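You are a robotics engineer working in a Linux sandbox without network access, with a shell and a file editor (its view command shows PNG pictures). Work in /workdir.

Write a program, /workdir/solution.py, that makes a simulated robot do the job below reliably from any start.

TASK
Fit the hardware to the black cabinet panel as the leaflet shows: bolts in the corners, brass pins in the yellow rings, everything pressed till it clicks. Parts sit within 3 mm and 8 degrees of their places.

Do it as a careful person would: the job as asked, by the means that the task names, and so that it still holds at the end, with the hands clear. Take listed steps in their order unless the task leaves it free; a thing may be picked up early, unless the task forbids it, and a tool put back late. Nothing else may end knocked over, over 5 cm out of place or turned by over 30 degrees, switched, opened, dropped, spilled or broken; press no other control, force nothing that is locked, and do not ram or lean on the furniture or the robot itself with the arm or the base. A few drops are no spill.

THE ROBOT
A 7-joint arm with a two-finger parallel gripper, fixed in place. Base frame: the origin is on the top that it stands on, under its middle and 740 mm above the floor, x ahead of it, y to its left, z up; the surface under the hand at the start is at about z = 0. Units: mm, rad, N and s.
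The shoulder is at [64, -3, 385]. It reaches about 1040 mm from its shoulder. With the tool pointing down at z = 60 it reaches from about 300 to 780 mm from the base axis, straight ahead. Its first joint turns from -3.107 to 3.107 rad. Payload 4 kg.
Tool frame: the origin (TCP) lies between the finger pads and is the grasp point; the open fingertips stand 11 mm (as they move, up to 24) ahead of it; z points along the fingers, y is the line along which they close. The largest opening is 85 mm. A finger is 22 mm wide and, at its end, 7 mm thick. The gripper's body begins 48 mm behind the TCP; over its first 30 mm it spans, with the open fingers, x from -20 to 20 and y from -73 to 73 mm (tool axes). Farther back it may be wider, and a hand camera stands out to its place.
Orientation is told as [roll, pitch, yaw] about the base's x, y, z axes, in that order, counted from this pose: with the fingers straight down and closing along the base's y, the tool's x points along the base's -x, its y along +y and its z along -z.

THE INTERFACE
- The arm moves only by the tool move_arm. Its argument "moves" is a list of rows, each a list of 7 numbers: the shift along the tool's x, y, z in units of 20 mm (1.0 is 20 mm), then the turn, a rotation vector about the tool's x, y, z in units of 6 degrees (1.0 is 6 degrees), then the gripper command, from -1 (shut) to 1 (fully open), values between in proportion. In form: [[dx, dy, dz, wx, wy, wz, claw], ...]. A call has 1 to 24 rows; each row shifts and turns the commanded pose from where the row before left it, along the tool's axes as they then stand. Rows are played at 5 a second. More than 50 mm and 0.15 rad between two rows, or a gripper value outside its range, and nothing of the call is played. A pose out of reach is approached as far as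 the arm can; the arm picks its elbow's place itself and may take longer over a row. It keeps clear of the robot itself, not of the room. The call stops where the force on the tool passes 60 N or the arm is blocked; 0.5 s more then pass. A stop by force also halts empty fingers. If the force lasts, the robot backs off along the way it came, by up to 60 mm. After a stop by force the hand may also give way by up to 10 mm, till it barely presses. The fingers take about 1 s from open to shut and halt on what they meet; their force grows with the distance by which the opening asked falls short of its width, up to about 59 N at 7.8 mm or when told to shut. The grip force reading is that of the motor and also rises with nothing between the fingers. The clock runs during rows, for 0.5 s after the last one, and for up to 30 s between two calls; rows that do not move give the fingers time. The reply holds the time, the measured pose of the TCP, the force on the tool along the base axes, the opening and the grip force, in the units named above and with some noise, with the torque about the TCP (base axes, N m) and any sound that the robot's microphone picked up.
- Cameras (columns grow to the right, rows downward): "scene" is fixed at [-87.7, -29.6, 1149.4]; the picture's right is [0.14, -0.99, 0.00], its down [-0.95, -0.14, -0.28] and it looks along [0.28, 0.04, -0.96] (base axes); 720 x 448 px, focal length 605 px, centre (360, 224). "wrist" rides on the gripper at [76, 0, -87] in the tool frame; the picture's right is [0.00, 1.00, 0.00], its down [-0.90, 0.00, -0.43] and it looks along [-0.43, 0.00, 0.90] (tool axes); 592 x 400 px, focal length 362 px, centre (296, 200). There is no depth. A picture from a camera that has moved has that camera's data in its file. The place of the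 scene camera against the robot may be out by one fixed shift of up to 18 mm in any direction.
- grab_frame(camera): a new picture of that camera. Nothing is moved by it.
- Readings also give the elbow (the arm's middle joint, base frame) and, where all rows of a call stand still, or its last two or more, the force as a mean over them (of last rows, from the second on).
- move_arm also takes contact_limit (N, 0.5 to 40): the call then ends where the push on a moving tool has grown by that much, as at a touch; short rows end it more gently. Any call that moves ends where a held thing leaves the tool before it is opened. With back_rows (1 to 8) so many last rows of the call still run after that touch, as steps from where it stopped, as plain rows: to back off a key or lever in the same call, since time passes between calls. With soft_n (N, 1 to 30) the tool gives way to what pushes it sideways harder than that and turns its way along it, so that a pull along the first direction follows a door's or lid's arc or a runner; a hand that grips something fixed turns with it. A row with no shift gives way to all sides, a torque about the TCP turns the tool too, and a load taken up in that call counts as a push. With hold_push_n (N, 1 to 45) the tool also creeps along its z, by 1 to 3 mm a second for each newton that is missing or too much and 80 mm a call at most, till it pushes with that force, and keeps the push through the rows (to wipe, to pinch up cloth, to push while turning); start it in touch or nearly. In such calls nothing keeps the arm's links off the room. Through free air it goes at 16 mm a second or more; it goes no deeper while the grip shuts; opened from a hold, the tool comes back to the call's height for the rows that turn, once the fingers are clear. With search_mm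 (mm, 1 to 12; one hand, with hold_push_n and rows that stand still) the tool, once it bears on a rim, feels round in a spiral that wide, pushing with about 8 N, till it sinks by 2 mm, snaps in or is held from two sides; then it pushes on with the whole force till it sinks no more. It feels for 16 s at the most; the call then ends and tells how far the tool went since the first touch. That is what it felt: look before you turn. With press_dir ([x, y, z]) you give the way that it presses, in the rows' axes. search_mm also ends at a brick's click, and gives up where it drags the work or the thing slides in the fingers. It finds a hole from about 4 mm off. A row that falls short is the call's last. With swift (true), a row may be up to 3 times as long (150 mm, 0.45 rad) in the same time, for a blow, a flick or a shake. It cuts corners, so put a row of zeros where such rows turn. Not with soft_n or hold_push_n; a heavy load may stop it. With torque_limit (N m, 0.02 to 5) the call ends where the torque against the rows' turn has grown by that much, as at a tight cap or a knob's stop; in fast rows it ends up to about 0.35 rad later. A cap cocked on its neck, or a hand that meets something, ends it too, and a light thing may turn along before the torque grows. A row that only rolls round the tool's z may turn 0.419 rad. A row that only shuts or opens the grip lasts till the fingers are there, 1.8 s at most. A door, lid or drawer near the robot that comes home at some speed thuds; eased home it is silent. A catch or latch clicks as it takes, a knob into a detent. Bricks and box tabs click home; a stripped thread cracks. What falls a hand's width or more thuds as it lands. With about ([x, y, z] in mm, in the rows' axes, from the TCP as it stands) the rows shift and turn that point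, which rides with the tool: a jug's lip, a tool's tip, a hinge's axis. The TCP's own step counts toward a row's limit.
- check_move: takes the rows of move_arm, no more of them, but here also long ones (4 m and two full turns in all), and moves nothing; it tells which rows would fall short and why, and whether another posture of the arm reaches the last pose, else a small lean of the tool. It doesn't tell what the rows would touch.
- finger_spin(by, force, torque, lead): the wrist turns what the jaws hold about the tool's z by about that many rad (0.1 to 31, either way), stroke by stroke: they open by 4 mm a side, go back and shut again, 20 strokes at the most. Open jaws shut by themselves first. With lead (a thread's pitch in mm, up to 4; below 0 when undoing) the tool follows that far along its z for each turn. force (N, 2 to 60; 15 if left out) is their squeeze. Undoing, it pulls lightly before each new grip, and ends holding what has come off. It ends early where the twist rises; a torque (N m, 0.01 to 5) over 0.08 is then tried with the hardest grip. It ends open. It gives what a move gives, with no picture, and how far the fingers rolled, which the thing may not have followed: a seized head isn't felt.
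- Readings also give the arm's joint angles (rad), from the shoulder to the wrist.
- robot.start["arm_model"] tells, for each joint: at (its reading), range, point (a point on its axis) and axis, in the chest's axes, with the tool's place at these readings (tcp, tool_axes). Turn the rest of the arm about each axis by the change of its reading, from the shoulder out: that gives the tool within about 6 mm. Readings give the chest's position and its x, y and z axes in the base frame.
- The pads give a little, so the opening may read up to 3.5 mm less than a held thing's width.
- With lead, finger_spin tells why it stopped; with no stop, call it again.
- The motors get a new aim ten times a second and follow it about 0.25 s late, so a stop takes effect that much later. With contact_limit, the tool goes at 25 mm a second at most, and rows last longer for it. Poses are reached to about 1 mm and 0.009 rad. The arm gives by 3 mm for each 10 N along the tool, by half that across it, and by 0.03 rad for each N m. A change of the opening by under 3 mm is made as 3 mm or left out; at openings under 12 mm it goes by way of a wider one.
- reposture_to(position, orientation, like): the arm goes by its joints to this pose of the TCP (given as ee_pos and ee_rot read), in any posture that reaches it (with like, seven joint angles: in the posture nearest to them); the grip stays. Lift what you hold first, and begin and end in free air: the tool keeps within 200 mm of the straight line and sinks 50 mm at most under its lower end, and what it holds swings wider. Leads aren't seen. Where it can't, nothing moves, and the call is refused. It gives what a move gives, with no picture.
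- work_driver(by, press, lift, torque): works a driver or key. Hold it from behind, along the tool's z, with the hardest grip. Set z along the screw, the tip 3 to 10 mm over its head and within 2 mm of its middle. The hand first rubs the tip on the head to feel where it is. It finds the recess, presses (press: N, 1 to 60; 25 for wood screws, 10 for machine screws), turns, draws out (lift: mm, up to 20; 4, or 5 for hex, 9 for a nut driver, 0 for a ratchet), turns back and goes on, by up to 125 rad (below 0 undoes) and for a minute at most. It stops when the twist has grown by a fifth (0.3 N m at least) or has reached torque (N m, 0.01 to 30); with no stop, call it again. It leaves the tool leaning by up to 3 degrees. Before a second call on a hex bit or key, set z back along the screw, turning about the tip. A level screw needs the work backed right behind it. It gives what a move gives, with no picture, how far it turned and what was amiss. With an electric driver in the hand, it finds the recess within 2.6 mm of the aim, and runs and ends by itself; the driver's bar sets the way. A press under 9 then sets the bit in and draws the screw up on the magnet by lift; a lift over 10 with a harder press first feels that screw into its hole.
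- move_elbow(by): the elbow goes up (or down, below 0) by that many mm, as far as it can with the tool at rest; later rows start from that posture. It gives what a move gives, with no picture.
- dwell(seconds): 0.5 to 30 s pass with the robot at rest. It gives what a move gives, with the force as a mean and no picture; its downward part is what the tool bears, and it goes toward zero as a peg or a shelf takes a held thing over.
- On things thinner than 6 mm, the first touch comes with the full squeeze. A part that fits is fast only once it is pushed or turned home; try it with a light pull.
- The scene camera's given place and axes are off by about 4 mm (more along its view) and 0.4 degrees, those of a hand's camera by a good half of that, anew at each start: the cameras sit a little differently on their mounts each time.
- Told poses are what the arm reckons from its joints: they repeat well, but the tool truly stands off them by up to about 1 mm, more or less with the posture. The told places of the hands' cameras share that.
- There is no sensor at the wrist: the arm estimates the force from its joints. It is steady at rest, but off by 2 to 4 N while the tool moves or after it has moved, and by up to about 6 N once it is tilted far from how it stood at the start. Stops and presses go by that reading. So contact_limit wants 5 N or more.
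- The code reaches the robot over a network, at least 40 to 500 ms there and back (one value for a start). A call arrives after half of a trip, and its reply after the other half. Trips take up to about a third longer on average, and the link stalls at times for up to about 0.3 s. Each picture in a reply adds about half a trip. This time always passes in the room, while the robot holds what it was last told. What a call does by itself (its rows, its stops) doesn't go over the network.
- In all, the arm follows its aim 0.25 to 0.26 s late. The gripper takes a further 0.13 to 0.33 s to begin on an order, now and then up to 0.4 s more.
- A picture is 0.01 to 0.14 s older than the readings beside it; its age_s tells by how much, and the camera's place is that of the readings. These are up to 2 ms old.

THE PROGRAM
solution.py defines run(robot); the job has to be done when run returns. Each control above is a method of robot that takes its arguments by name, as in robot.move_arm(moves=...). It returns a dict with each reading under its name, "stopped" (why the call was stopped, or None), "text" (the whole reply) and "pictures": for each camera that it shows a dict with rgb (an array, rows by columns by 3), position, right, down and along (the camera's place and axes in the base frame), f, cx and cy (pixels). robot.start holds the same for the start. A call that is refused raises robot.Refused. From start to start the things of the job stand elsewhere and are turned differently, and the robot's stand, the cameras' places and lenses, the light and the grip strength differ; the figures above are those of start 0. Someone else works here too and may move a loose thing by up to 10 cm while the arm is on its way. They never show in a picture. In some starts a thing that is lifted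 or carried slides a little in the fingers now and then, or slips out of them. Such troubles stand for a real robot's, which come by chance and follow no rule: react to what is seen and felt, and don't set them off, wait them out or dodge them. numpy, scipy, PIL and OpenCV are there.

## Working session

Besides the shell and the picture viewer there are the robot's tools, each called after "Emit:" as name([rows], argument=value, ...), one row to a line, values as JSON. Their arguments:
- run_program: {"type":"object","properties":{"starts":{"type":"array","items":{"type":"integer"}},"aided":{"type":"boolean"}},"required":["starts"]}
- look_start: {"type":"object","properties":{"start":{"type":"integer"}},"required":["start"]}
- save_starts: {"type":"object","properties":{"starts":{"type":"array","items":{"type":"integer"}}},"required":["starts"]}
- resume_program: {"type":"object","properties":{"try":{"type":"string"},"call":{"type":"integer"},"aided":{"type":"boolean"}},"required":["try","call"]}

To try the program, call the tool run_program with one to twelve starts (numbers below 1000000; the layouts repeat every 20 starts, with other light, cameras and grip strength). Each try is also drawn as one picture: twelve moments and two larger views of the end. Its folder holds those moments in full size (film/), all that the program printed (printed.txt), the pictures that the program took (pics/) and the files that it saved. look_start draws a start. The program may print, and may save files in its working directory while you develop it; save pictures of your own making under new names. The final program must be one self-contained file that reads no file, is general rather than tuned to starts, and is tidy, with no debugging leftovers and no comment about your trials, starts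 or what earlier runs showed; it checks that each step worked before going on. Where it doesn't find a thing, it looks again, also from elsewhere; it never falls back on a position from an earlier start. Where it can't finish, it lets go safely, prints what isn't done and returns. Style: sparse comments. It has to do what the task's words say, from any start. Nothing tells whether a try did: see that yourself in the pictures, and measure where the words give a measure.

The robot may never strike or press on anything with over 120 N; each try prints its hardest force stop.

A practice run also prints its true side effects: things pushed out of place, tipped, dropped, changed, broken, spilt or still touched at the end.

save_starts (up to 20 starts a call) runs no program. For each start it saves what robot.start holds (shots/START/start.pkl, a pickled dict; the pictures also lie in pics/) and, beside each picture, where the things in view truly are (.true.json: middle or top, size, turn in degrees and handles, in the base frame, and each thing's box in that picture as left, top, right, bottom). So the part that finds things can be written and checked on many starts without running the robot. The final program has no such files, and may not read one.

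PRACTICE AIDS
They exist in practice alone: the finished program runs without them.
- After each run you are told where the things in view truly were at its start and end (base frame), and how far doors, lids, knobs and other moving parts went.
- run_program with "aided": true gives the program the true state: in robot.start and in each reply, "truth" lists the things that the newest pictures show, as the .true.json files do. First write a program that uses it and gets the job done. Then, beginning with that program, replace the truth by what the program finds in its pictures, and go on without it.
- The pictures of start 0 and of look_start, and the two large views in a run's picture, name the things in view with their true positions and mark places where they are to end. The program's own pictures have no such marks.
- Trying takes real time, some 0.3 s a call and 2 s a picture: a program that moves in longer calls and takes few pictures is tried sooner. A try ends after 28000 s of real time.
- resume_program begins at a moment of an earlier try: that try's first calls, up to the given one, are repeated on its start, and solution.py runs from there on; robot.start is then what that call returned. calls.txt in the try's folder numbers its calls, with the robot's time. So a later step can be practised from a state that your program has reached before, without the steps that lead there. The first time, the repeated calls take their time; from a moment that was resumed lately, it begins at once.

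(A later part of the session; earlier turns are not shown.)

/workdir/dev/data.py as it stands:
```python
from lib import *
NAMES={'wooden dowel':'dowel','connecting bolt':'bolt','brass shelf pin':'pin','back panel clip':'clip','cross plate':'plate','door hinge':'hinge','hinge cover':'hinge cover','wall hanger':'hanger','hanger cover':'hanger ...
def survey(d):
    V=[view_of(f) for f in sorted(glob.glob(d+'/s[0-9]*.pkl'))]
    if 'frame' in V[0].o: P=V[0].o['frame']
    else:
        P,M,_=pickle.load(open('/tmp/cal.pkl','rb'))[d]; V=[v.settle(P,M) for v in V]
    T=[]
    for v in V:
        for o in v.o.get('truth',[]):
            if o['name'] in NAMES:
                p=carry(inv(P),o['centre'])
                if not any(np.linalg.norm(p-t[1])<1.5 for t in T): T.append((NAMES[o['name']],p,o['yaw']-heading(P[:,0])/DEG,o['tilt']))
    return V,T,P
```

```bash
cd /workdir; cat src/k_grasp.py; cat dev/common.py dev/drop.py dev/lg.sh
```

```text
# ---------------------------------------------------------------- choosing grasps

class Hold:
    """Two opposite faces of a part, given by the axis across them and the spans of the box between them."""

    def __init__(self, axis, *spans):
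        low, high = np.array(spans, float).T
        self.axis, self.width, self.middle = axis, (high - low) @ axis, axis * (low + high) / 2
        sizes = (high - low) * (1 - axis)
        self.broad = np.sort(sizes)[1] >= 5
        counts = (sizes / (1.5 if self.broad else 0.5)).astype(int) + 1
        self.points = np.array(list(itertools.product(*map(np.linspace, low, high, counts)))) * (1 - axis)


HOLDS = {
    "dowel": [Hold(EX, (-3.9, 3.9), (0, 0), (-10.8, 16.8))],
    "bolt": [Hold(EX, (-3.9, 3.9), (0, 0), (1.6, 25.7))],
    "pin": [Hold(EX, (-3.9, 3.9), (0, 0), (1.3, 13))],
    "clip": [Hold(axis, (-14, 14), (-7, 7), (0, 16.2)) for axis in (EY, EX)],
    "plate": [Hold(axis, (-6, 6), (-20, 20), (0, 7.5)) for axis in (EX, EY)],
    "hinge": [Hold(EX, (-9, 9), (-23.4, 25.8), (4, 18))],
    "hinge cover": [Hold(axis, (-8.7, 8.7), (-16.8, 16.8), (18, 26.4)) for axis in (EX, EY)],
    "hanger": [Hold(axis, (-18, 18), (-26, 26), (0, 16.5)) for axis in (EX, EY)],
    "hanger cover": [Hold(axis, (-20.8, 20.8), (-28.8, 28.8), (1, 20.5)) for axis in (EX, EY)],
}
# Holds that only do for moving a part to a better spot.
ROUGH_HOLDS = {
    "dowel": [Hold(EZ, (-2, 2), (-2, 2), (-12, 18))],
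    "bolt": [Hold(EX, (-4.9, 4.9), (0, 0), (-8, 25)), Hold(EZ, (-2, 2), (-2, 2), (-10, 34.6))],
    "pin": [Hold(EX, (-4.9, 4.9), (0, 0), (-1, 11)), Hold(EZ, (-1.5, 1.5), (-1.5, 1.5), (-9, 14))],
    "clip": [Hold(EZ, (-10, 10), (-2, 2), (-9, 16.2))],
    "plate": [Hold(EX, (-25.2, 25.2), (-4, 4), (0, 3.8)), Hold(EZ, (-4, 4), (-20, 20), (0, 10.5))],
    "hinge": [Hold(EZ, (-5, 5), (-13, 13), (4, 22)), Hold(EX, (-8.5, 8.5), (-50, -23), (6, 13))],
    "hinge cover": [Hold(EZ, (-8, 8), (-16, 16), (18, 26.8))],
    "hanger": [Hold(EZ, (-16, 16), (-10, 10), (0, 18.5))],
    "hanger cover": [Hold(EZ, (-20, 20), (-28, 28), (1, 21))],
}
STARTED = {"dowel": 5.0, "pin": 3.0}


class Grasp:
    """A way to take a part at T: the tool's pose as it comes, its pose G in the part's frame once it holds."""

    def __init__(self, cost, T, tool, G, width, opening):
        self.cost, self.T, self.tool, self.G, self.width, self.opening = cost, T, tool, G, width, opening
        self.entry = None


def same_poses(kind, T):
    """The poses that look like T and lend themselves to a grasp across the part's x axis."""
    if not kind.round:
        return [T]
    poses = []
    for end in (1, -1) if kind.twin else (1,):
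        z, middle = T[:3, 2] * end, carry(T, kind.shape.middle)
        level = heading(z) + np.pi / 2 if abs(z[2]) < 0.999 else 0.0
        for yaw in level + np.arange(12) * np.pi / 12:
            x = np.array([np.cos(yaw), np.sin(yaw), 0])
            if abs(x @ z) < 0.2 and (z[2] > -0.7 or not kind.twin) and (abs(z[2]) > 0.9 or yaw == level):
                R = np.column_stack([unit(x - z * (x @ z)), unit(np.cross(z, x)), z])
                poses.append(pose(middle - R @ kind.shape.middle, R))
    return poses


def pad_places(hold, R):
    """Places of the tool with these axes in a part's frame, and how poorly each holds the part."""
    across, along = hold.points @ R[:, 0], hold.points @ R[:, 2]
    a, b = (grid.ravel() for grid in np.meshgrid(
        across.mean() + np.arange(-21, 21.1, 1.5), np.arange(along.min() + 2.5, along.max() + 4, 0.5)))
    touch = (np.abs(across - a[:, None]) < 10.5) & (b[:, None] - along > 0.5) & (b[:, None] - along < 28)
    count = touch.sum(axis=1) + 1e-9
    centre = touch @ hold.points / count[:, None]
    spread = np.sqrt(np.maximum(touch @ np.sum(hold.points ** 2, axis=1) / count - np.sum(centre ** 2, axis=1), 1e-3))
    depth = np.max(np.where(touch, b[:, None] - along, 0), axis=1)
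    cost = (5 / spread + 2 / (depth + 0.1) + np.linalg.norm(centre[:, :2], axis=1) / 8
            + np.abs(centre @ R[:, 0] - a) / 40 + hold.broad * 2 * ramp(depth, 5, 2.5))
    return hold.middle + np.outer(a, R[:, 0]) + np.outer(b - tip_reach(hold.width), R[:, 2]), cost


def pinches(T, hold, rest):
    """Tool axes, places and costs in a part's frame that suit it at T and keep off the panel with it at rest."""
    ups = np.array([T[2, :3], rest[2, :3]])
    if np.abs(ups @ hold.axis).max() > 0.62:
        return
    down = -unit(ups[1] - hold.axis * (ups[1] @ hold.axis))
    for pitch, side in itertools.product(np.arange(-70, 71, 10) * DEG, (1, -1)):
        z = turn(hold.axis * pitch) @ down
        R = np.column_stack([np.cross(side * hold.axis, z), side * hold.axis, z])
        leans = np.arccos(np.clip(-ups @ z, -1, 1))
        if leans.max() > 73 * DEG or leans.sum() > np.arccos(np.clip(ups[0] @ ups[1], -1, 1)) + 85 * DEG:
            continue
        places, cost = pad_places(hold, R)
        heights = places @ ups[1] - PANEL
        keep = ((heights + lowest(rest @ pose(R=R), finger_boxes(hold.width)) > 0.7) & (cost < 7)
                & (heights + lowest(rest @ pose(R=R), body_boxes(hold.width + 9)) > 6))
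        if keep.any():
            yield R, places[keep], cost[keep] + leans @ (0.4, 1)


def grasps(kind, T, obstacles, rest, rough=False):
    """The ways to take a part at T, best first; rough ones may twist it square as the fingers shut."""
    found = []
    obstacles = nearby(obstacles, T[:3, 3], 450)
    for T, hold in itertools.product(same_poses(kind, T), HOLDS[kind.name] + ROUGH_HOLDS[kind.name] * rough):
        boxes = kind.shape.boxes
        jutting = boxes[boxes[:, 3, :3] @ hold.axis + np.abs((boxes[:, :3, 3] - hold.middle) @ hold.axis)
                        > hold.width / 2 + 0.15]
        skews = (0,) if not rough else (0, 10, -10) if hold.width > 20 else (0, 12, -12, 24, -24, 34, -34)
        tips, body = finger_boxes(hold.width), body_boxes(hold.width + 9)
        for (R, places, cost), skew in itertools.product(pinches(T, hold, rest), skews):
            G = pose(places.mean(axis=0), R)
            shifts = places - G[:3, 3]
            centre = pose(carry(T, hold.middle + hold.points.mean(axis=0)))
            squared = centre @ flat(0, 0, 0, skew * DEG) @ inv(centre) @ T
            tool, moves = squared @ G, shifts @ squared[:3, :3].T
            spare = clearances(placed(tool, body), obstacles, moves, 20)
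            cost = cost + abs(skew) / 15 + np.where(spare > 5, 3 / np.maximum(spare, 5), np.inf)
            cost[clearances(placed(G, tips), jutting, shifts, 3) < 0.8] = np.inf
            best = None
            for extra, penalty in ((9, 0), (5, 0.5), (14, 0.5), (20, 0.7))[:4 if skew else 2]:
                if cost.min() + penalty >= (best.cost if best else np.inf):
                    break
                spread = placed(tool, finger_boxes(hold.width + extra))
                spare = np.minimum(clearances(np.concatenate([placed(tool, tips), spread]), obstacles, moves, 3),
                                   clearances(spread, placed(T, boxes if skew else jutting), moves, 3))
                total = cost + penalty + np.where(spare > 0.7, 0.5 / np.maximum(spare, 0.7), np.inf)
                k = np.argmin(total)
                if total[k] < (best.cost if best else np.inf):
                    best = Grasp(total[k], T, shifted(tool, moves[k]), shifted(G, shifts[k]), hold.width, hold.width + extra)
            if best:
                found.append(best)
    return sorted(found, key=lambda grasp: grasp.cost)


class Planner:
    """Finds grasps that the arm can reach both where a part lies and where it has to go."""

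    def __init__(self, kin, obstacles, failed=()):
        self.kin, self.obstacles, self.failed = kin, obstacles, failed

    def pose_cost(self, tool, opening):
        strain = self.kin.strain(tool)
        if not np.isfinite(strain):
            return np.inf
        body = clearance(placed(tool, body_boxes(opening)), self.obstacles, 20)
        if body < 5 or clearance(placed(tool, finger_boxes(opening)), self.obstacles, 3) < 0.4:
            return np.inf
        return 1.5 * strain + 3 / body

    def free(self, tool, shift, boxes, least=0.4):
        """Whether the tool with these boxes can make a straight move."""
        moves = np.outer(np.linspace(0, 1, 4 + int(np.linalg.norm(shift) / 7))[1:], shift)
        return (np.isfinite(self.kin.strain(shifted(tool, shift)))
                and clearances(placed(tool, boxes), self.obstacles, moves, 3).min() > least)

    def way_out(self, tool, opening, length=30):
        """A straight way for the open hand to or from a pose, or None."""
        for way in (-tool[:3, 2], unit(EZ - tool[:3, 2]), EZ):
            if way[2] > 0.55 and self.free(tool, way * length, hand_boxes(opening)):
                return way * length
        return None

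    def way_round(self, tool, boxes):
        """The level shift that takes the hand and its load out from under whatever overhangs them."""
        for length, angle in itertools.product((0, 30, 55, 85), np.arange(12) * np.pi / 6):
            shift = turn(EZ * angle) @ EX * length
            column = shift + np.outer(np.arange(0, 121, 10), EZ)
            if (clearances(placed(tool, boxes), self.obstacles, column[2:], 9).min() > 5
                    and (not length or self.free(tool, shift, boxes, 2))):
                return shift
        return np.zeros(3)

    def pick_cost(self, grasp):
        strain = self.kin.strain(grasp.tool)
        if np.isfinite(strain) and self.free(grasp.tool, EZ * 25, hand_boxes(grasp.width)):
            grasp.entry = self.way_out(grasp.tool, grasp.opening)
        repeats = sum(shift < 5 and angle < 0.12 for shift, angle in (apart(grasp.tool, T) for T in self.failed))
        return np.inf if grasp.entry is None else grasp.cost + 1.5 * strain + 2 * repeats

    def seat_cost(self, tool, width, short):
        return self.pose_cost(shifted(tool, EZ * short), width + 7) + 0.5 * self.kin.strain(shifted(tool, EZ * 40))

    def seat(self, kind, place, G, width, short=None):
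        """The cost and the pose of the easiest way round to bring a part, held so, a little short of its place."""
        count = 24 if kind.round else 2 if kind.twin else 1
        seats = [place @ flat(0, 0, 0, k * 2 * np.pi / count) for k in range(count)]
        costs = [self.seat_cost(T @ G, width, short or STARTED.get(kind.name, 1)) for T in seats]
        return min(costs), seats[int(np.argmin(costs))]

    def direct(self, kind, T, place):
        """The cost and the grasp for taking a part straight to its place; no grasp if there is none."""
        best = np.inf, None
        for grasp in grasps(kind, T, self.obstacles, shifted(place, EZ * STARTED.get(kind.name, 0))):
            if grasp.cost < best[0]:
                cost = self.pick_cost(grasp)
                cost += self.seat(kind, place, grasp.G, grasp.width)[0] if cost < best[0] else 0
                best = min(best, (cost, grasp), key=lambda option: option[0])
        return best

    def picks(self, kind, T, rest, rough, count):
        return cheapest([(self.pick_cost(grasp), grasp) for grasp in grasps(kind, T, self.obstacles, rest, rough)[:40]], count)

    def spots(self, kind, rest):
        """The shifts and turns that take a part at rest to free room on the panel."""
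        for x, y, yaw in itertools.product((0, -70, 70), (-15, 20), np.arange(12) * np.pi / 6):
            spot = flat(x, y, 0, yaw)
            if clearance(placed(shifted(spot @ rest, EZ * 30), kind.shape.boxes), self.obstacles) > 20:
                yield spot

    def stagings(self, kind, T, place, rest, rough):
        seconds = grasps(kind, rest, FLOORS, shifted(place, EZ * STARTED.get(kind.name, 0)))[:16]
        seconds = cheapest([(grasp.cost + self.seat(kind, place, grasp.G, grasp.width)[0], grasp) for grasp in seconds], 3)
        firsts = self.picks(kind, T, rest, rough, 4) if seconds else []
        for spot in self.spots(kind, rest) if firsts else ():
            then = min(cost + self.pose_cost(spot @ grasp.tool, grasp.opening) for cost, grasp in seconds)
            for cost, grasp in firsts:
                yield then + 0.3 * (cost + self.pose_cost(spot @ rest @ grasp.G, grasp.width + 7)), grasp, spot @ rest

    def staged(self, kind, T, place):
        """The cost, the grasp and the pose on the panel from which a part is easier to fit."""
        for rough in (False, True):
            rests = [kind.resting(lie, 0, 0, PANEL, 0) for lie in kind.lies]
            best = cheapest([option for rest in rests for option in self.stagings(kind, T, place, rest, rough)], 1)
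            if best:
                return best[0]
        return np.inf, None, None

    def parking(self, kind, axes, G, width):
        """A pose over the panel in which a part, held so and with these axes, can be let go; or None."""
        rest = kind.resting(axes, 0, 0, PANEL, 0)
        rest = shifted(rest, EZ * max(0.0, PANEL + 1 - lowest(rest @ G, finger_boxes(width + 7)),
                                      PANEL + 6 - lowest(rest @ G, body_boxes(width + 7))))
        best = cheapest([(self.pose_cost(spot @ rest @ G, width + 7), spot @ rest) for spot in self.spots(kind, rest)], 1)
        return best[0][1] if best else None

    def tumbled(self, kind, T):
        """A grasp and a pose over the panel that bring an overturned part as far toward upright as may be."""
        options = []
        for cost, grasp in self.picks(kind, T, kind.resting(T[:3, :3], 0, 0, PANEL, 0), True, 40):
            for lean, bank in itertools.product(np.arange(-30, 76, 15) * DEG, np.arange(-45, 46, 15) * DEG):
                tool = pose(R=turn(EX * bank) @ tool_axes(0, lean))
                part = tool @ inv(grasp.G)
                drop = carry(part, kind.shape.corners)[:, 2].min() - lowest(tool, hand_boxes(grasp.width + 7))
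                if drop < 25:
                    tilt = np.arccos(np.clip(part[2, 2], -1, 1))
                    options.append((8 * tilt + 0.5 * cost + max(drop, 0) / 8 + abs(bank), grasp, part[:3, :3]))
        for _, grasp, axes in cheapest(options, 12):
            rest = self.parking(kind, axes, grasp.G, grasp.width)
            if rest is not None:
                return grasp, rest
        return None, None

    def escapes(self, part, floor):
        """The costs and the level shifts that take a part into more room, where the arm reaches better."""
        walls = self.obstacles[corners_of(self.obstacles)[..., 2].max(axis=1) > floor + 2]
        for angle, length in itertools.product(np.arange(16) * np.pi / 8, (20, 35, 55, 110, 200)):
            shift = turn(EZ * angle) @ EX * length
            room = clearances(part.boxes, walls, np.outer(np.linspace(0, 1, 4 + length // 6), shift), 25)
            end = part.middle + shift
            if room.min() > min(room[0], 1) - 1.5 and (np.clip(end[:2], *TABLE_TOP) == end[:2]).all():
                cramped = max(0.0, 300 - np.hypot(*carry(self.kin.frame, end)[:2])) / 25
                falls = ground(end + 12 * unit(shift)) < floor
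                yield 30 / (max(room[-1], 0) + 2) + length / 40 + cramped + 3 * falls + max(-room.min(), 0), shift

    def strokes(self, part, R, way, floor):
        """The costs and the poses from which the shut fingers push a part along a way, or drag it by its top."""
        fingers = placed(pose(R=R), finger_boxes(0))
        tips = corners_of(fingers[[0, 3]]).reshape(-1, 3)
        tips = tips[tips[:, 2] < tips[:, 2].min() + 8]
        top = carry(part.T, part.kind.shape.corners)[:, 2].max()
        along = np.arange(-80, 15, 1.5)
        for n, height in enumerate((floor + 1.5, (floor + top) / 2, top - 2.5)):
            for aside in (0, 4, -4, 8, -8, 12, -12):
                places = part.middle - tips.mean(axis=0) + np.cross(EZ, way) * aside + np.outer(along, way)
                places[:, 2] = height - tips[:, 2].min()
                gaps = clearances(fingers, part.boxes, places, 5)
                if gaps.min() < -2:
                    yield 0.7 * n + abs(aside) / 5, pose(places[max(np.argmax(gaps < 2) - 1, 0)], R)
                for k in np.nonzero((gaps < -2) & (np.abs(along) < 8))[0][::3] if n == 2 else ():
                    yield 4 + abs(aside) / 5 + abs(along[k]) / 10, pose(places[k], R)

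    def shove(self, part, whim):
        """The tool's pose and shift that move a part into more room, or None; whim varies the choice."""
        floor = nearest_level(carry(part.T, part.kind.shape.corners)[:, 2].min())
        leans = [np.zeros(3)] + [turn(EZ * k * np.pi / 4) @ EX * lean * DEG for lean in (17, 33) for k in range(8)]
        choices, dice = [], np.random.default_rng(whim)
        for cost, shift in cheapest(self.escapes(part, floor), 16):
            cost += whim * dice.random()
            for quarter, square, lean in itertools.product(np.arange(4) * np.pi / 2, (0, 1), leans):
                R = turn(lean) @ tool_axes(quarter + (0 if square else heading(shift)))
                strain = max(self.kin.strain(pose(part.middle - R[:, 2] * 24 + d, R)) for d in (0, shift))
                choices.append((cost + strain + 2 * np.linalg.norm(lean) + 0.5 * abs(R[:, 0] @ unit(shift)), R, shift))
        best = np.inf, None
        for cost, R, shift in cheapest(choices, 250):
            strokes = self.strokes(part, R, unit(shift), floor) if cost < best[0] else ()
            for extra, tool in cheapest(strokes, 60):
                if cost + extra < best[0] and np.isfinite(self.pose_cost(tool, 0)) and all(
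                        self.free(tool, move, hand_boxes(0)) for move in (shift + 3 * unit(shift), EZ * 30)):
                    best = cost + extra, (tool, shift + 3 * unit(shift))
        return best[1]


import pickle,time,os
np.set_printoptions(suppress=True,precision=1,linewidth=160,floatmode='fixed')
def extra(o):
    return [l for l in o['text'].split('\n') if l.split(':')[0] not in ('mean force','time','ee_pos','ee_rot','force','ft_torque','finger_gap','grip_force','joint angles','elbow','chest position','chest axes',"joints allow a turn about the tool's z of",'stops so far')]
LOG=open('log.txt','w')
def log(*a): print(*a,file=LOG,flush=True)
def sh(a,tag):
    o=a.reply
    log(tag,o['time'],np.round(a.T[:3,3],1),'err',np.round(a.T[:3,3]-a.aim[:3,3],1),round(apart(a.T,a.aim)[1],3),'F',np.round(a.force,1),'gap',o['finger_gap'],o['grip_force'],o['stopped'] or '',extra(o) or '')
COUNT=[0]; TAG=['c']
def _look(a):
    o=a.robot.grab_frame(camera='wrist'); o.update(T=a.T,gap=a.gap,q=a.q,frame=a.frame,mount=a.mount)
    name=f'{TAG[0]}{COUNT[0]:03d}'; COUNT[0]+=1
    pickle.dump(o,open(f'{name}.pkl','wb'))
    v=View(o['pictures']['wrist'],a.gap).settle(a.frame,a.mount); v.name=name; v.truth=o.get('truth'); v.frame=a.frame; return v
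Arm.look=_look
def keep(view,items,centre):
    pickle.dump(([(next(n for n,x in SHAPES.items() if x is s),T) for s,T in items],centre),open(view.name+'.ov','wb'))
_read=Arm.read
def _r(a,reply):
    _read(a,reply)
    if 'text' in reply and COUNT[0] and extra(reply): log('   !',reply['time'],np.round(a.T[:3,3],1),np.round(a.force),[e[:150] for e in extra(reply)])
    return reply
Arm.read=_r
_rep=Arm.reposture
def _p(a,q):
    q0=a.q; r=_rep(a,q)
    if not r or np.abs(a.q-q).max()>0.2 or np.abs(q0-q).max()>1.5: log('   reposture',np.round(q0,1),q,r,a.q)
    return r
Arm.reposture=_p
NAMES={'wooden dowel':'dowel','connecting bolt':'bolt','brass shelf pin':'pin','back panel clip':'clip','cross plate':'plate','door hinge':'hinge','hinge cover':'hinge cover','wall hanger':'hanger','hanger cover':'hanger cover'}
def truth_near(view,kind,point):
    T=[(carry(inv(view.frame),t['centre']),t['tilt'],t['yaw']-heading(view.frame[:,0])/DEG) for t in view.truth or [] if NAMES.get(t['name'])==kind.name]
    return min(T,key=lambda t:np.linalg.norm(t[0]-point),default=None)
_loc=Bench.locate
def _l(b,part):
    m,s,n=part.middle,part.score,COUNT[0]; r=_loc(b,part)
    log('locate',part.kind.name,m,'%.2f'%s,'->',r,part.middle,'%.2f'%part.score,'tilt %.0f'%(np.arccos(part.T[2,2])/DEG),'views',n,COUNT[0]-1); return r
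Bench.locate=_l
def lean_of(T): return np.arccos(np.clip(-T[2,2],-1,1))/DEG*(1 if T[2,0]>-0.01 else -1)
def truth_off(view,kind,place):
    p=carry(place,kind.shape.middle); t=truth_near(view,kind,p)
    return t and '%s tilt %d yaw %d'%(t[0]-p,t[1],t[2])


DROPS=1
_rng=np.random.default_rng(int(time.time()*1000)%100000+os.getpid())
_pick=Hand.pick; _left={}
def _dp(h,part,grasp):
    _pick(h,part,grasp)
    key=(part.kind.name,sum(p.fitted for p in h.bench.parts))
    _left.setdefault(key,DROPS if _rng.random()<{'dowel':0.3,'bolt':0.3,'pin':0.5}.get(part.kind.name,1) else 0)
    if _left[key]<=0: return
    _left[key]-=1; arm=h.arm; place=part.kind.places[_rng.integers(len(part.kind.places))]
    for _ in range(60):
        t=_rng.uniform(0.1,0.95); p=part.middle*(1-t)+place[:3,3]*t+np.append(_rng.normal(0,20,2),0); p[2]=_rng.uniform(90,170)
        T=pose(p,turn(EZ*_rng.normal(0,0.6))@turn(np.append(_rng.normal(0,0.35,2),0))@arm.T[:3,:3])
        if arm.kin.strain(T)<0.6 and T[2,2]<-0.5 and clearance(placed(T,np.concatenate([hand_boxes(arm.gap+25),h.load])),h.bench.obstacles(part))>15: break
    else: return
    arm.travel(T,h.bench.obstacles(part),h.load)
    log('DROP',part.kind.name,p); arm.holding=None; arm.grip(min(arm.gap+25,85))
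    raise Trouble('dropped on purpose')
Hand.pick=_dp
#!/bin/sh
# lg.sh RUNGLOB FROM-PATTERN N [width]
f=$(ls -d /workdir/runs/$1 | tail -1)/log.txt
grep -v '    push\|^slack\|^gripped\|reposture' $f | sed -n "/$2/,\$p" | head -$3 | sed 's/  */ /g' | cut -c1-${4:-150}
```

```bash
cd /workdir; for d in runs/026_*; do echo $d $(ls $d | wc -l) $(stat -c %y $d/c000.pkl | cut -c12-19) $(stat -c %y $d/log.txt | cut -c12-19) $(grep '=====' $d/log.txt | tail -1); done; ls runs/026_start308 | grep -v '^c[0-9]'; du -sh runs; nproc; free -m
```

```text
runs/026_start302 688 02:42:59 05:17:58 ===== pin [ 0.0 66.0] 4698.3 cpu 879
runs/026_start308 978 02:42:59 07:27:45 ===== hanger [135.0 66.0] 8565.4 cpu 3515
runs/026_start309 928 02:43:20 06:57:33 ===== hinge cover [122.0 -93.0] 7349.9 cpu 2795
runs/026_start312 759 02:43:25 06:38:16 ===== hanger [135.0 66.0] 6411.2 cpu 1276
runs/026_start314 694 02:43:06 06:25:24 ===== hanger [135.0 66.0] 5840.4 cpu 3442
runs/026_start319 735 02:42:58 06:14:17 ===== plate [122.0 -93.0] 5608.3 cpu 3060
calls.txt
film
film.png
log.txt
pics
printed.txt
solution.py
4.4G	runs
2
               total        used        free      shared  buff/cache   available
Mem:            3984         377        3161          13         700        3607
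Swap:              0           0           0
```

```bash
cd /workdir; grep -h 'TROUBLE' runs/026_*/log.txt | sort | uniq -c | sort -rn; cat dev/ov.py dev/t_v.py dev/lib.py
```

```text
     71 TROUBLE dropped on purpose
     19 TROUBLE the fingers met something
     14 TROUBLE the part is not where it was
     12 TROUBLE the part does not go in
     10 TROUBLE there is no free way
      5 TROUBLE the part has slipped out
      5 TROUBLE the fingers did not find the part
      2 TROUBLE the part has shifted in the fingers
      1 TROUBLE the part has moved
from lib import *
# usage: ov.py RUN cols scale half name...
d=glob.glob('/workdir/runs/'+sys.argv[1])[-1]; cols,sc,half=int(sys.argv[2]),float(sys.argv[3]),int(sys.argv[4]); I=[];N=[]
for n in sys.argv[5:]:
    v=view_of(f'{d}/{n.rstrip("-")}.pkl')
    if os.path.exists(f'{d}/{n.rstrip("-")}.ov') and half:
        items,c=pickle.load(open(f'{d}/{n.rstrip("-")}.ov','rb')); I.append(overlay(v,[] if n.endswith('-') else [(SHAPES[s],T) for s,T in items],c,half,sc))
    else: I.append(cv2.resize(bright(v.rgb),None,fx=2*half*sc/400 if half else sc,fy=2*half*sc/400 if half else sc,interpolation=cv2.INTER_AREA))
    N.append(n)
sheet(I,cols,'/tmp/a.png',N)
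from data import *
# usage: t_v.py RUN x y z half scale cols [maxn] [first] [last] : crops of the views that see a point
d=glob.glob('/workdir/runs/'+sys.argv[1])[-1]; p=np.array(list(map(float,sys.argv[2:5]))); half,sc,cols=int(sys.argv[5]),float(sys.argv[6]),int(sys.argv[7])
n=int(sys.argv[8]) if len(sys.argv)>8 else 6; first=int(sys.argv[9]) if len(sys.argv)>9 else 6; last=int(sys.argv[10]) if len(sys.argv)>10 else 9999
out=[]
for f in sorted(glob.glob(d+'/[cs][0-9]*.pkl'),key=lambda f:int(os.path.basename(f)[1:-4]))[first:last]:
    o=pickle.load(open(f,'rb')); pic=o['pictures']['wrist']
    eye=carry(inv(o['frame']),pic['position']); q=carry(o['frame'],p)-pic['position']; z=q@pic['along']
    if z>0 and abs(q@pic['right']/z)<0.75 and -0.5<q@pic['down']/z<0.4: out.append((np.linalg.norm(eye-p),f))
V=[view_of(f) for _,f in sorted(out)[:n]]
sheet([overlay(v,[],p,half,sc) for v in V],cols,'/tmp/a.png',[v.name for v in V])
for v in V[:1]:
    for t in v.o.get('truth') or []:
        c=carry(inv(v.o['frame']),t['centre'])
        if np.linalg.norm(c-p)<40: print(t['name'],c,t['tilt'],t['yaw']-heading(v.o['frame'][:,0])/DEG)
import glob,sys,os,pickle,time
sys.path.insert(0,'/workdir/dev')
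from pk import *
for _f in sorted(glob.glob('/workdir/'+os.environ.get('SRC','src')+'/[a-z]_*.py')): exec(compile(open(_f).read(),_f,'exec'))
np.set_printoptions(suppress=True,precision=2,linewidth=160)
def view_of(f):
    p=load(f); v=View(p,p['o'].get('gap',85));
    if "frame" in p["o"]: v.settle(p["o"]["frame"],p["o"]["mount"])
    v.o=p['o']; v.name=os.path.basename(f)[:-4]; return v
def show(img,out='/tmp/a.png',sc=1):
    img=np.clip(img,0,255).astype(np.uint8)
    if sc!=1: img=cv2.resize(img,None,fx=sc,fy=sc,interpolation=cv2.INTER_CUBIC)
    Image.fromarray(img).save(out)
def overlay(v,items,centre,half=60,sc=3,boxes=(),dots=True):
    c=np.round(v.project(centre)).astype(int); M=np.array([[sc,0,-(c[0]-half)*sc+(sc-1)/2],[0,sc,-(c[1]-half)*sc+(sc-1)/2]],float)
    im=cv2.warpAffine(v.rgb,M,(int(2*half*sc),int(2*half*sc)),flags=cv2.INTER_CUBIC)
    im=bright(np.clip(im,0,255)).copy(); cols=[(255,0,0),(0,0,255),(255,0,255),(0,200,0)]
    for k,(shape,T) in enumerate(items):
        _,p,uv,n,w=shape.edges(T,v,box_planes(boxes) if len(boxes) else None)
        for q in uv@M[:,:2].T+M[:,2]: cv2.circle(im,tuple(np.round(q*8).astype(int).tolist()),6,cols[k%4],-1,cv2.LINE_AA,3)
    return im
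PIN.places=[flat(0,y,PANEL) for y in (-93,66)]
```

```bash
cd /workdir; for s in 309 302 314; do echo "#### $s"; grep -v '    push\|^slack\|^gripped\|reposture' runs/026_start$s/log.txt | grep -B7 -m2 'no free way' | sed 's/  */ /g' | cut -c1-170; done
```

```text
#### 309
DROP clip [-174.8 32.7 131.3]
TROUBLE dropped on purpose
found [('clip', [-117, 56, 43], 0.86)]
missing []
locate clip [-117.0 56.2 42.9] 0.86 -> True [-117.1 55.9 40.0] 0.77 tilt 90 views 336 337
plan clip [-117.1 55.9 40.0] 5.0 2.4
pick clip w 28/37 lean 60 cost 3.0 seen 0.79 of 0.77 moved [-0.4 0.0 0.2] 0.3 deg c338
TROUBLE there is no free way
locate clip [-117.4 56.7 40.5] 0.77 -> True [-116.7 57.5 40.0] 0.69 tilt 90 views 339 340
plan clip [-116.7 57.5 40.0] 5.0 2.4
pick clip w 28/37 lean 60 cost 3.0 seen 0.80 of 0.69 moved [-0.2 0.3 0.2] 0.1 deg c341
TROUBLE there is no free way
#### 302
found [('hinge', [243, -34, 28], 0.62), ('pin', [385, -131, 30], 0.25)]
locate pin [ 385.2 -131.4 29.7] 0.25 -> False [ 385.2 -131.4 29.7] 0.25 tilt 60 views 499 500
found []
missing ['pin']
locate hinge [243.3 -34.0 28.4] 0.62 -> True [243.0 -33.8 29.2] 0.63 tilt 165 views 501 502
plan hinge [243.0 -33.8 29.2] inf inf
pick hinge w 18/27 lean -40 cost 2.4 seen 0.65 of 0.63 moved [ 0.8 -0.9 -0.4] 0.9 deg c503
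TROUBLE there is no free way
#### 314
```

```bash
cd /workdir; dev/lg.sh 026_start308 '===== hinge cover' 150 160
```

```text
===== hinge cover [-122.0 -93.0] 4876.4 cpu 1990
plan hinge cover [280.6 92.4 31.7] 2.5 inf
plan hinge cover [380.7 92.4 31.4] 2.6 inf
locate hinge cover [280.6 92.4 31.7] 0.47 -> True [280.7 92.7 31.5] 0.68 tilt 2 views 483 484
plan hinge cover [280.7 92.7 31.5] 2.7 inf
pick hinge cover w 17/26 lean -20 cost 2.6 seen 0.65 of 0.68 moved [-0.7 0.1 -0.3] 0.6 deg c485
DROP hinge cover [274.5 38.7 118.8]
TROUBLE dropped on purpose
found [('hinge cover', [290, 44, 21], 0.72)]
missing []
plan hinge cover [380.7 92.4 31.4] 2.6 inf
plan hinge cover [289.5 44.2 20.9] inf inf
locate hinge cover [380.7 92.4 31.4] 0.43 -> True [380.7 92.5 31.5] 0.58 tilt 4 views 490 491
plan hinge cover [380.7 92.5 31.5] 2.6 inf
pick hinge cover w 17/26 lean -21 cost 2.4 seen 0.62 of 0.58 moved [ 0.3 -0.0 -0.0] 0.9 deg c492
inhand 0.55>0.69 [ 0.6 -0.2 0.1] [ 0.0 1.2 -0.1] truth [ 1.0 -0.2 0.8] tilt 2 yaw 179 c493
poke floor -1.5 lean -21 [0.6 0.7 6.8] 0.011 [-1.0 2.0 -1.0]
 ! 4967.9 [-123.0 -88.9 78.4] [-1.0 -3.0 8.0] ['heard: snap']
entered to -0.9 F 9
stands hinge cover 0.79 [-0.8 0.7 0.2] tilt 1.1 truth [-0.2 -0.4 0.6] tilt 0 yaw 179 c494
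===== hinge cover [122.0 -93.0] 4971.3 cpu 2000
locate hinge cover [289.5 44.2 20.9] 0.72 -> True [289.8 44.5 19.4] 0.77 tilt 180 views 495 496
plan hinge cover [289.8 44.5 19.4] inf inf
pick hinge cover w 17/26 lean -40 cost 3.6 seen 0.70 of 0.77 moved [-0.3 -0.4 -0.1] 1.1 deg c497
DROP hinge cover [ 3.5 -32.1 116.6]
TROUBLE dropped on purpose
found [('hinge cover', [10, -27, 38], 0.61)]
missing []
locate hinge cover [ 10.0 -27.4 37.8] 0.61 -> True [ 10.8 -27.4 37.2] 0.52 tilt 180 views 502 503
plan hinge cover [ 10.8 -27.4 37.2] inf inf
pick hinge cover w 17/26 lean -20 cost 2.3 seen 0.72 of 0.52 moved [-0.7 0.1 -0.1] 0.1 deg c504
inhand 0.55>0.65 [-0.1 -0.2 0.8] [-0.0 0.7 0.0] truth [-0.1 -0.6 -0.0] tilt 85 yaw 89 c505
locate hinge cover [70.3 19.6 60.1] 0.52 -> True [69.1 29.0 49.0] 0.76 tilt 90 views 506 507
plan hinge cover [69.1 29.0 49.0] 3.8 inf
pick hinge cover w 17/26 lean 60 cost 2.3 seen 0.84 of 0.76 moved [-0.6 -1.1 0.1] 0.2 deg c508
inhand 0.17>0.86 [-0.8 -0.1 -0.4] [0.0 0.6 0.0] truth [-0.6 0.5 0.7] tilt 0 yaw 0 c509
poke floor -1.5 lean -31 [-0.2 1.3 9.2] 0.006 [-2.0 4.0 9.0]
blocked at 8.6 F 12
poke floor -1.5 lean -31 [-0.1 1.2 8.8] 0.006 [-3.0 8.0 -0.0]
blocked at 8.8 F 13
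poke floor -1.5 lean -31 [ 0.2 -0.7 9.3] 0.004 [-1.0 -1.0 1.0]
blocked at 9.2 F 13
inhand 0.44>0.89 [ 0.2 -0.0 0.3] [-0.0 -0.4 0.0] truth [-0.4 0.7 0.9] tilt 1 yaw 0 c510
poke floor -1.5 lean -30 [-0.1 0.3 8.9] 0.001 [-1.0 2.0 10.0]
blocked at 8.2 F 13
poke floor -1.5 lean -30 [-0.9 0.3 8.5] 0.005 [-5.0 3.0 -3.0]
blocked at 8.4 F 13
poke floor -1.5 lean -30 [0.7 0.1 8.5] 0.003 [ 5.0 1.0 -1.0]
blocked at 8.4 F 12
poke floor -1.5 lean -30 [-0.4 -0.7 9.0] 0.005 [2.0 1.0 7.0]
blocked at 8.5 F 12
 ! 5191.4 [121.6 -86.5 76.0] [2.0 2.0 0.0] ["stopped in row 1: the force on the tool changed by as much as was asked; the commanded pose now lies on the row's l
stopped on the way 8.354517725490851
inhand 0.75>0.91 [0.2 0.0 0.1] [-0.0 0.2 0.0] truth [-0.2 0.6 0.8] tilt 1 yaw 0 c511
poke floor -1.5 lean -30 [ 0.0 -0.2 8.6] 0.003 [-0.0 3.0 8.0]
blocked at 8.1 F 13
poke floor -1.5 lean -30 [-0.8 0.5 8.3] 0.006 [-6.0 7.0 -1.0]
blocked at 8.3 F 12
poke floor -1.5 lean -30 [ 0.8 -1.1 8.3] 0.010 [ 3.0 -3.0 -2.0]
blocked at 8.2 F 12
poke floor -1.5 lean -30 [0.8 0.5 8.6] 0.008 [-1.0 7.0 -4.0]
blocked at 8.6 F 13
poke floor -1.5 lean -30 [-1.2 0.3 8.2] 0.012 [-5.0 3.0 9.0]
blocked at 8.0 F 14
TROUBLE the part does not go in
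inhand 0.65>0.83 [-0.3 -0.0 -0.1] [0.0 0.0 0.0] truth [ 1.5 -0.1 0.9] tilt 1 yaw -30 c512
holes 8
locate hinge cover [70.0 18.7 54.5] 0.76 -> True [73.3 16.8 40.4] 0.59 tilt 81 views 514 515
plan hinge cover [73.3 16.8 40.4] inf 3.4
pick hinge cover w 34/43 lean -21 cost 4.4 seen 0.41 of 0.59 moved [ 0.3 -0.7 -0.1] 0.3 deg c516
 ! 5297.6 [57.0 19.5 65.0] [-9.0 -1.0 22.0] ['stopped in row 1: the held thing left the tool; the commanded pose is now the measured one']
inhand 0.20>0.82 [ 5.3 -0.1 6.3] [-0.0 21.5 0.0] truth [-1.7 -0.3 4.9] tilt 79 yaw 179 c517
locate hinge cover [ 70.6 -15.6 44.8] 0.59 -> False [ 70.6 -15.6 44.8] 0.59 tilt 0 views 518 519
TROUBLE the part is not where it was
found [('hinge cover', [45, -15, 45], 0.46)]
locate hinge cover [ 44.8 -15.3 45.2] 0.46 -> True [ 45.6 -15.9 42.4] 0.43 tilt 38 views 524 525
missing []
locate hinge cover [ 45.6 -15.9 42.4] 0.43 -> True [ 45.8 -15.2 42.0] 0.42 tilt 27 views 526 527
plan hinge cover [ 45.8 -15.2 42.0] 2.8 inf
pick hinge cover w 34/43 lean 17 cost 1.8 seen 0.76 of 0.42 moved [-0.9 0.0 0.2] 0.2 deg c528
inhand 0.55>0.78 [-1.7 -0.1 0.6] [-0.0 -2.5 0.0] truth [ 0.2 -0.5 -0.1] tilt 155 yaw 0 c529
 ! 5407.5 [125.7 -93.0 91.4] [-0.0 1.0 -1.0] ["stopped in row 1: the force on the tool changed by as much as was asked; the commanded pose now lies on the row's
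stopped on the way 14.11581965778798
 ! 5409.8 [125.1 -92.3 91.7] [-1.0 2.0 0.0] ["stopped in row 1: the force on the tool changed by as much as was asked; the commanded pose now lies on the row's 
stopped on the way 14.415819657787978
 ! 5411.9 [126.4 -92.8 91.1] [-2.0 1.0 0.0] ["stopped in row 1: the force on the tool changed by as much as was asked; the commanded pose now lies on the row's 
stopped on the way 13.81581965778797
inhand 0.42>0.82 [-0.1 -0.2 0.5] [-0.0 -0.8 0.0] truth [ 0.1 -0.8 0.6] tilt 157 yaw 0 c530
 ! 5417.0 [124.7 -93.1 91.3] [-0.0 1.0 0.0] ["stopped in row 1: the force on the tool changed by as much as was asked; the commanded pose now lies on the row's 
stopped on the way 13.504201206434331
 ! 5419.9 [124.6 -94.1 91.3] [ 1.0 3.0 -0.0] ["stopped in row 1: the force on the tool changed by as much as was asked; the commanded pose now lies on the row's
stopped on the way 13.504201206434331
 ! 5422.8 [125.7 -92.2 91.0] [ 1.0 2.0 -1.0] ["stopped in row 1: the force on the tool changed by as much as was asked; the commanded pose now lies on the row's
stopped on the way 13.204201206434334
 ! 5425.7 [123.7 -92.6 91.6] [ 0.0 -0.0 -0.0] ["stopped in row 1: the force on the tool changed by as much as was asked; the commanded pose now lies on the row'
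stopped on the way 13.804201206434328
 ! 5428.6 [127.8 -93.1 90.1] [-0.0 1.0 2.0] ["stopped in row 1: the force on the tool changed by as much as was asked; the commanded pose now lies on the row's 
stopped on the way 12.304201206434328
inhand 0.83>0.77 [-0.4 -0.0 0.3] [ 0.0 -0.6 -0.0] truth [ 0.2 -1.5 1.6] tilt 158 yaw 0 c531
 ! 5433.9 [125.8 -92.9 90.6] [-1.0 2.0 3.0] ["stopped in row 1: the force on the tool changed by as much as was asked; the commanded pose now lies on the row's 
stopped on the way 12.521063255904224
 ! 5436.8 [124.6 -93.5 91.1] [-1.0 3.0 3.0] ["stopped in row 1: the force on the tool changed by as much as was asked; the commanded pose now lies on the row's 
stopped on the way 13.021063255904224
 ! 5440.5 [127.0 -91.9 90.2] [1.0 1.0 1.0] ["stopped in row 1: the force on the tool changed by as much as was asked; the commanded pose now lies on the row's l
stopped on the way 12.121063255904232
 ! 5443.3 [124.4 -92.0 91.0] [ 1.0 1.0 -0.0] ["stopped in row 1: the force on the tool changed by as much as was asked; the commanded pose now lies on the row's
stopped on the way 12.92106325590423
 ! 5447.0 [126.7 -94.3 90.2] [-0.0 0.0 0.0] ["stopped in row 1: the force on the tool changed by as much as was asked; the commanded pose now lies on the row's 
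stopped on the way 12.121063255904232
TROUBLE the part does not go in
inhand 0.35>0.80 [ 0.7 -0.1 -0.3] [-0.0 -0.9 -0.0] truth [ 0.5 -0.5 1.0] tilt 159 yaw 59 c532
locate hinge cover [69.5 20.5 46.1] 0.42 -> True [68.3 17.3 42.2] 0.47 tilt 49 views 533 534
plan hinge cover [68.3 17.3 42.2] 3.9 inf
pick hinge cover w 34/43 lean -39 cost 2.4 seen 0.53 of 0.47 moved [ 1.0 1.4 -0.5] 0.9 deg c535
met 5487.8 [74.2 31.6 63.8] err [ 1.3 7.8 11.6] 0.026 F [ 2.7 11.2 24.8] gap 43.2 5.0 
TROUBLE the fingers met something
holes 8
found [('hanger cover', [-280, 75, 25], 0.84), ('bolt', [64, -172, 38], 0.41), ('hinge cover', [73, 12, 51], 0.28), ('hanger', [42, 106, 80], 0.23)]
locate bolt [ 63.5 -171.9 37.7] 0.41 -> False [ 63.5 -171.9 37.7] 0.41 tilt 11 views 555 556
locate hinge cover [72.9 11.9 51.3] 0.28 -> True [68.2 19.4 41.8] 0.44 tilt 171 views 557 558
locate hanger [ 42.0 106.3 80.0] 0.23 -> False [ 42.0 106.3 80.0] 0.23 tilt 91 views 559 560
found [('bolt', [-399, 107, 19], 0.34), ('hanger', [-141, 96, 48], 0.22)]
locate bolt [-399.2 107.2 19.4] 0.34 -> False [-399.2 107.2 19.4] 0.34 tilt 92 views 561 562
locate hanger [-141.0 95.7 47.6] 0.22 -> False [-141.0 95.7 47.6] 0.22 tilt 0 views 563 564
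found [('bolt', [-388, 178, 4], 0.33), ('hanger', [438, 115, 63], 0.21)]
locate bolt [-388.4 178.3 4.4] 0.33 -> False [-388.4 178.3 4.4] 0.33 tilt 92 views 565 566
locate hanger [437.8 114.8 63.2] 0.21 -> False [437.8 114.8 63.2] 0.21 tilt 89 views 567 568
found [('hanger', [-400, 130, 32], 0.72), ('bolt', [-217, -233, 5], 0.35)]
locate bolt [-216.5 -233.5 4.5] 0.35 -> False [-216.5 -233.5 4.5] 0.35 tilt 92 views 599 598
found [('bolt', [-391, 94, 24], 0.29)]
locate bolt [-391.2 94.1 24.1] 0.29 -> False [-391.2 94.1 24.1] 0.29 tilt 75 views 599 600
found [('bolt', [-1, -174, 19], 0.28)]
locate bolt [ -1.5 -174.4 19.5] 0.28 -> False [ -1.5 -174.4 19.5] 0.28 tilt 92 views 601 602
missing ['bolt']
locate hinge cover [68.2 19.4 41.8] 0.44 -> True [70.6 21.5 40.2] 0.41 tilt 89 views 603 604
plan hinge cover [70.6 21.5 40.2] inf inf
pick hinge cover w 34/43 lean 10 cost 2.3 seen 0.43 of 0.41 moved [-0.2 -0.5 0.0] 0.8 deg c605
met 6024.8 [70.3 22.3 63.2] err [-1.9 -0.2 8.9] 0.01 F [-4.5 -4.3 24.4] gap 43.6 6.7 
TROUBLE the fingers met something
locate hinge cover [70.6 21.5 40.2] 0.41 -> True [69.9 18.5 40.6] 0.46 tilt 7 views 606 607
plan hinge cover [69.9 18.5 40.6] 1.7 inf
pick hinge cover w 17/26 lean -7 cost 1.5 seen 0.75 of 0.46 moved [-0.4 -2.1 0.3] 0.4 deg c608
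met 6044.0 [71.9 22.1 65.2] err [4.6 6.5 8.3] 0.032 F [ 2.6 4.6 18.0] gap 26.8 2.9 
TROUBLE the fingers met something
locate hinge cover [69.9 18.5 40.6] 0.46 -> True [68.1 17.4 42.5] 0.42 tilt 26 views 609 610
plan hinge cover [68.1 17.4 42.5] 1.9 inf
shove [99.0 4.6 58.5] lean 0 [-21.2 8.8 0.0]
down 6091.9 [98.8 4.7 64.5] err [-0.4 -0.4 3.8] 0.005 F [-1.3 -0.6 9.6] gap 0.0 51.1 
 ! 6093.4 [91.7 8.7 64.4] [-0.0 1.0 -2.0] ["stopped in row 3: the force on the tool changed by as much as was asked; the commanded pose now lies on the row's li
shoved 6094.3 [92.9 8.7 66.4] err [-0.6 0.8 0.0] 0.003 F [-1.0 0.3 -2.8] gap 0.0 51.4 
```

```bash
cd /workdir; python dev/ov.py 026_start308 3 2.5 80 c509- c511- c494- c529- c533 c603 && echo ok; grep -n '===== hinge \[122' runs/026_start308/log.txt; dev/lg.sh 026_start308 '===== hinge .122' 45 150
```

```text
ok
791:===== hinge [122.0 -93.0] 4746.2 cpu 1974
===== hinge [122.0 -93.0] 4746.2 cpu 1974
locate hinge [ 467.9 -161.6 10.7] 0.66 -> True [ 468.3 -161.8 10.8] 0.58 tilt 5 views 471 472
plan hinge [ 468.3 -161.8 10.8] 4.4 inf
pick hinge w 18/23 lean -5 cost 4.3 seen 0.71 of 0.58 moved [-0.5 -0.2 0.5] 0.6 deg c473
DROP hinge [ 251.2 -142.0 108.7]
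TROUBLE dropped on purpose
found [('hinge', [279, -132, 33], 0.62)]
missing []
locate hinge [ 278.7 -132.4 32.9] 0.62 -> True [ 279.0 -132.4 31.7] 0.56 tilt 5 views 478 479
plan hinge [ 279.0 -132.4 31.7] 1.5 inf
pick hinge w 18/27 lean -5 cost 1.3 seen 0.72 of 0.56 moved [-0.1 0.3 1.0] 0.1 deg c480
inhand 0.61>0.66 [ 0.3 -0.1 -0.6] [-0.0 0.4 0.0] truth [-0.6 -0.4 -1.1] tilt 1 yaw 0 c481
poke floor -1.5 lean 0 [-0.1 -0.2 9.3] 0.008 [-1.0 2.0 -3.0]
 ! 4873.5 [122.6 -94.2 64.2] [-5.0 -2.0 36.0] ['heard: snap']
entered to 0.9 F 39
stands hinge 0.69 [ 0.8 -0.6 1.1] tilt 0.5 truth [-0.2 -1.5 0.3] tilt 0 yaw 0 c482
===== hinge cover [-122.0 -93.0] 4876.4 cpu 1990
plan hinge cover [280.6 92.4 31.7] 2.5 inf
plan hinge cover [380.7 92.4 31.4] 2.6 inf
locate hinge cover [280.6 92.4 31.7] 0.47 -> True [280.7 92.7 31.5] 0.68 tilt 2 views 483 484
plan hinge cover [280.7 92.7 31.5] 2.7 inf
pick hinge cover w 17/26 lean -20 cost 2.6 seen 0.65 of 0.68 moved [-0.7 0.1 -0.3] 0.6 deg c485
DROP hinge cover [274.5 38.7 118.8]
TROUBLE dropped on purpose
found [('hinge cover', [290, 44, 21], 0.72)]
missing []
plan hinge cover [380.7 92.4 31.4] 2.6 inf
plan hinge cover [289.5 44.2 20.9] inf inf
locate hinge cover [380.7 92.4 31.4] 0.43 -> True [380.7 92.5 31.5] 0.58 tilt 4 views 490 491
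plan hinge cover [380.7 92.5 31.5] 2.6 inf
pick hinge cover w 17/26 lean -21 cost 2.4 seen 0.62 of 0.58 moved [ 0.3 -0.0 -0.0] 0.9 deg c492
inhand 0.55>0.69 [ 0.6 -0.2 0.1] [ 0.0 1.2 -0.1] truth [ 1.0 -0.2 0.8] tilt 2 yaw 179 c493
poke floor -1.5 lean -21 [0.6 0.7 6.8] 0.011 [-1.0 2.0 -1.0]
 ! 4967.9 [-123.0 -88.9 78.4] [-1.0 -3.0 8.0] ['heard: snap']
entered to -0.9 F 9
stands hinge cover 0.79 [-0.8 0.7 0.2] tilt 1.1 truth [-0.2 -0.4 0.6] tilt 0 yaw 179 c494
===== hinge cover [122.0 -93.0] 4971.3 cpu 2000
locate hinge cover [289.5 44.2 20.9] 0.72 -> True [289.8 44.5 19.4] 0.77 tilt 180 views 495 496
plan hinge cover [289.8 44.5 19.4] inf inf
pick hinge cover w 17/26 lean -40 cost 3.6 seen 0.70 of 0.77 moved [-0.3 -0.4 -0.1] 1.1 deg c497
DROP hinge cover [ 3.5 -32.1 116.6]
TROUBLE dropped on purpose
found [('hinge cover', [10, -27, 38], 0.61)]
missing []
locate hinge cover [ 10.0 -27.4 37.8] 0.61 -> True [ 10.8 -27.4 37.2] 0.52 tilt 180 views 502 503
```

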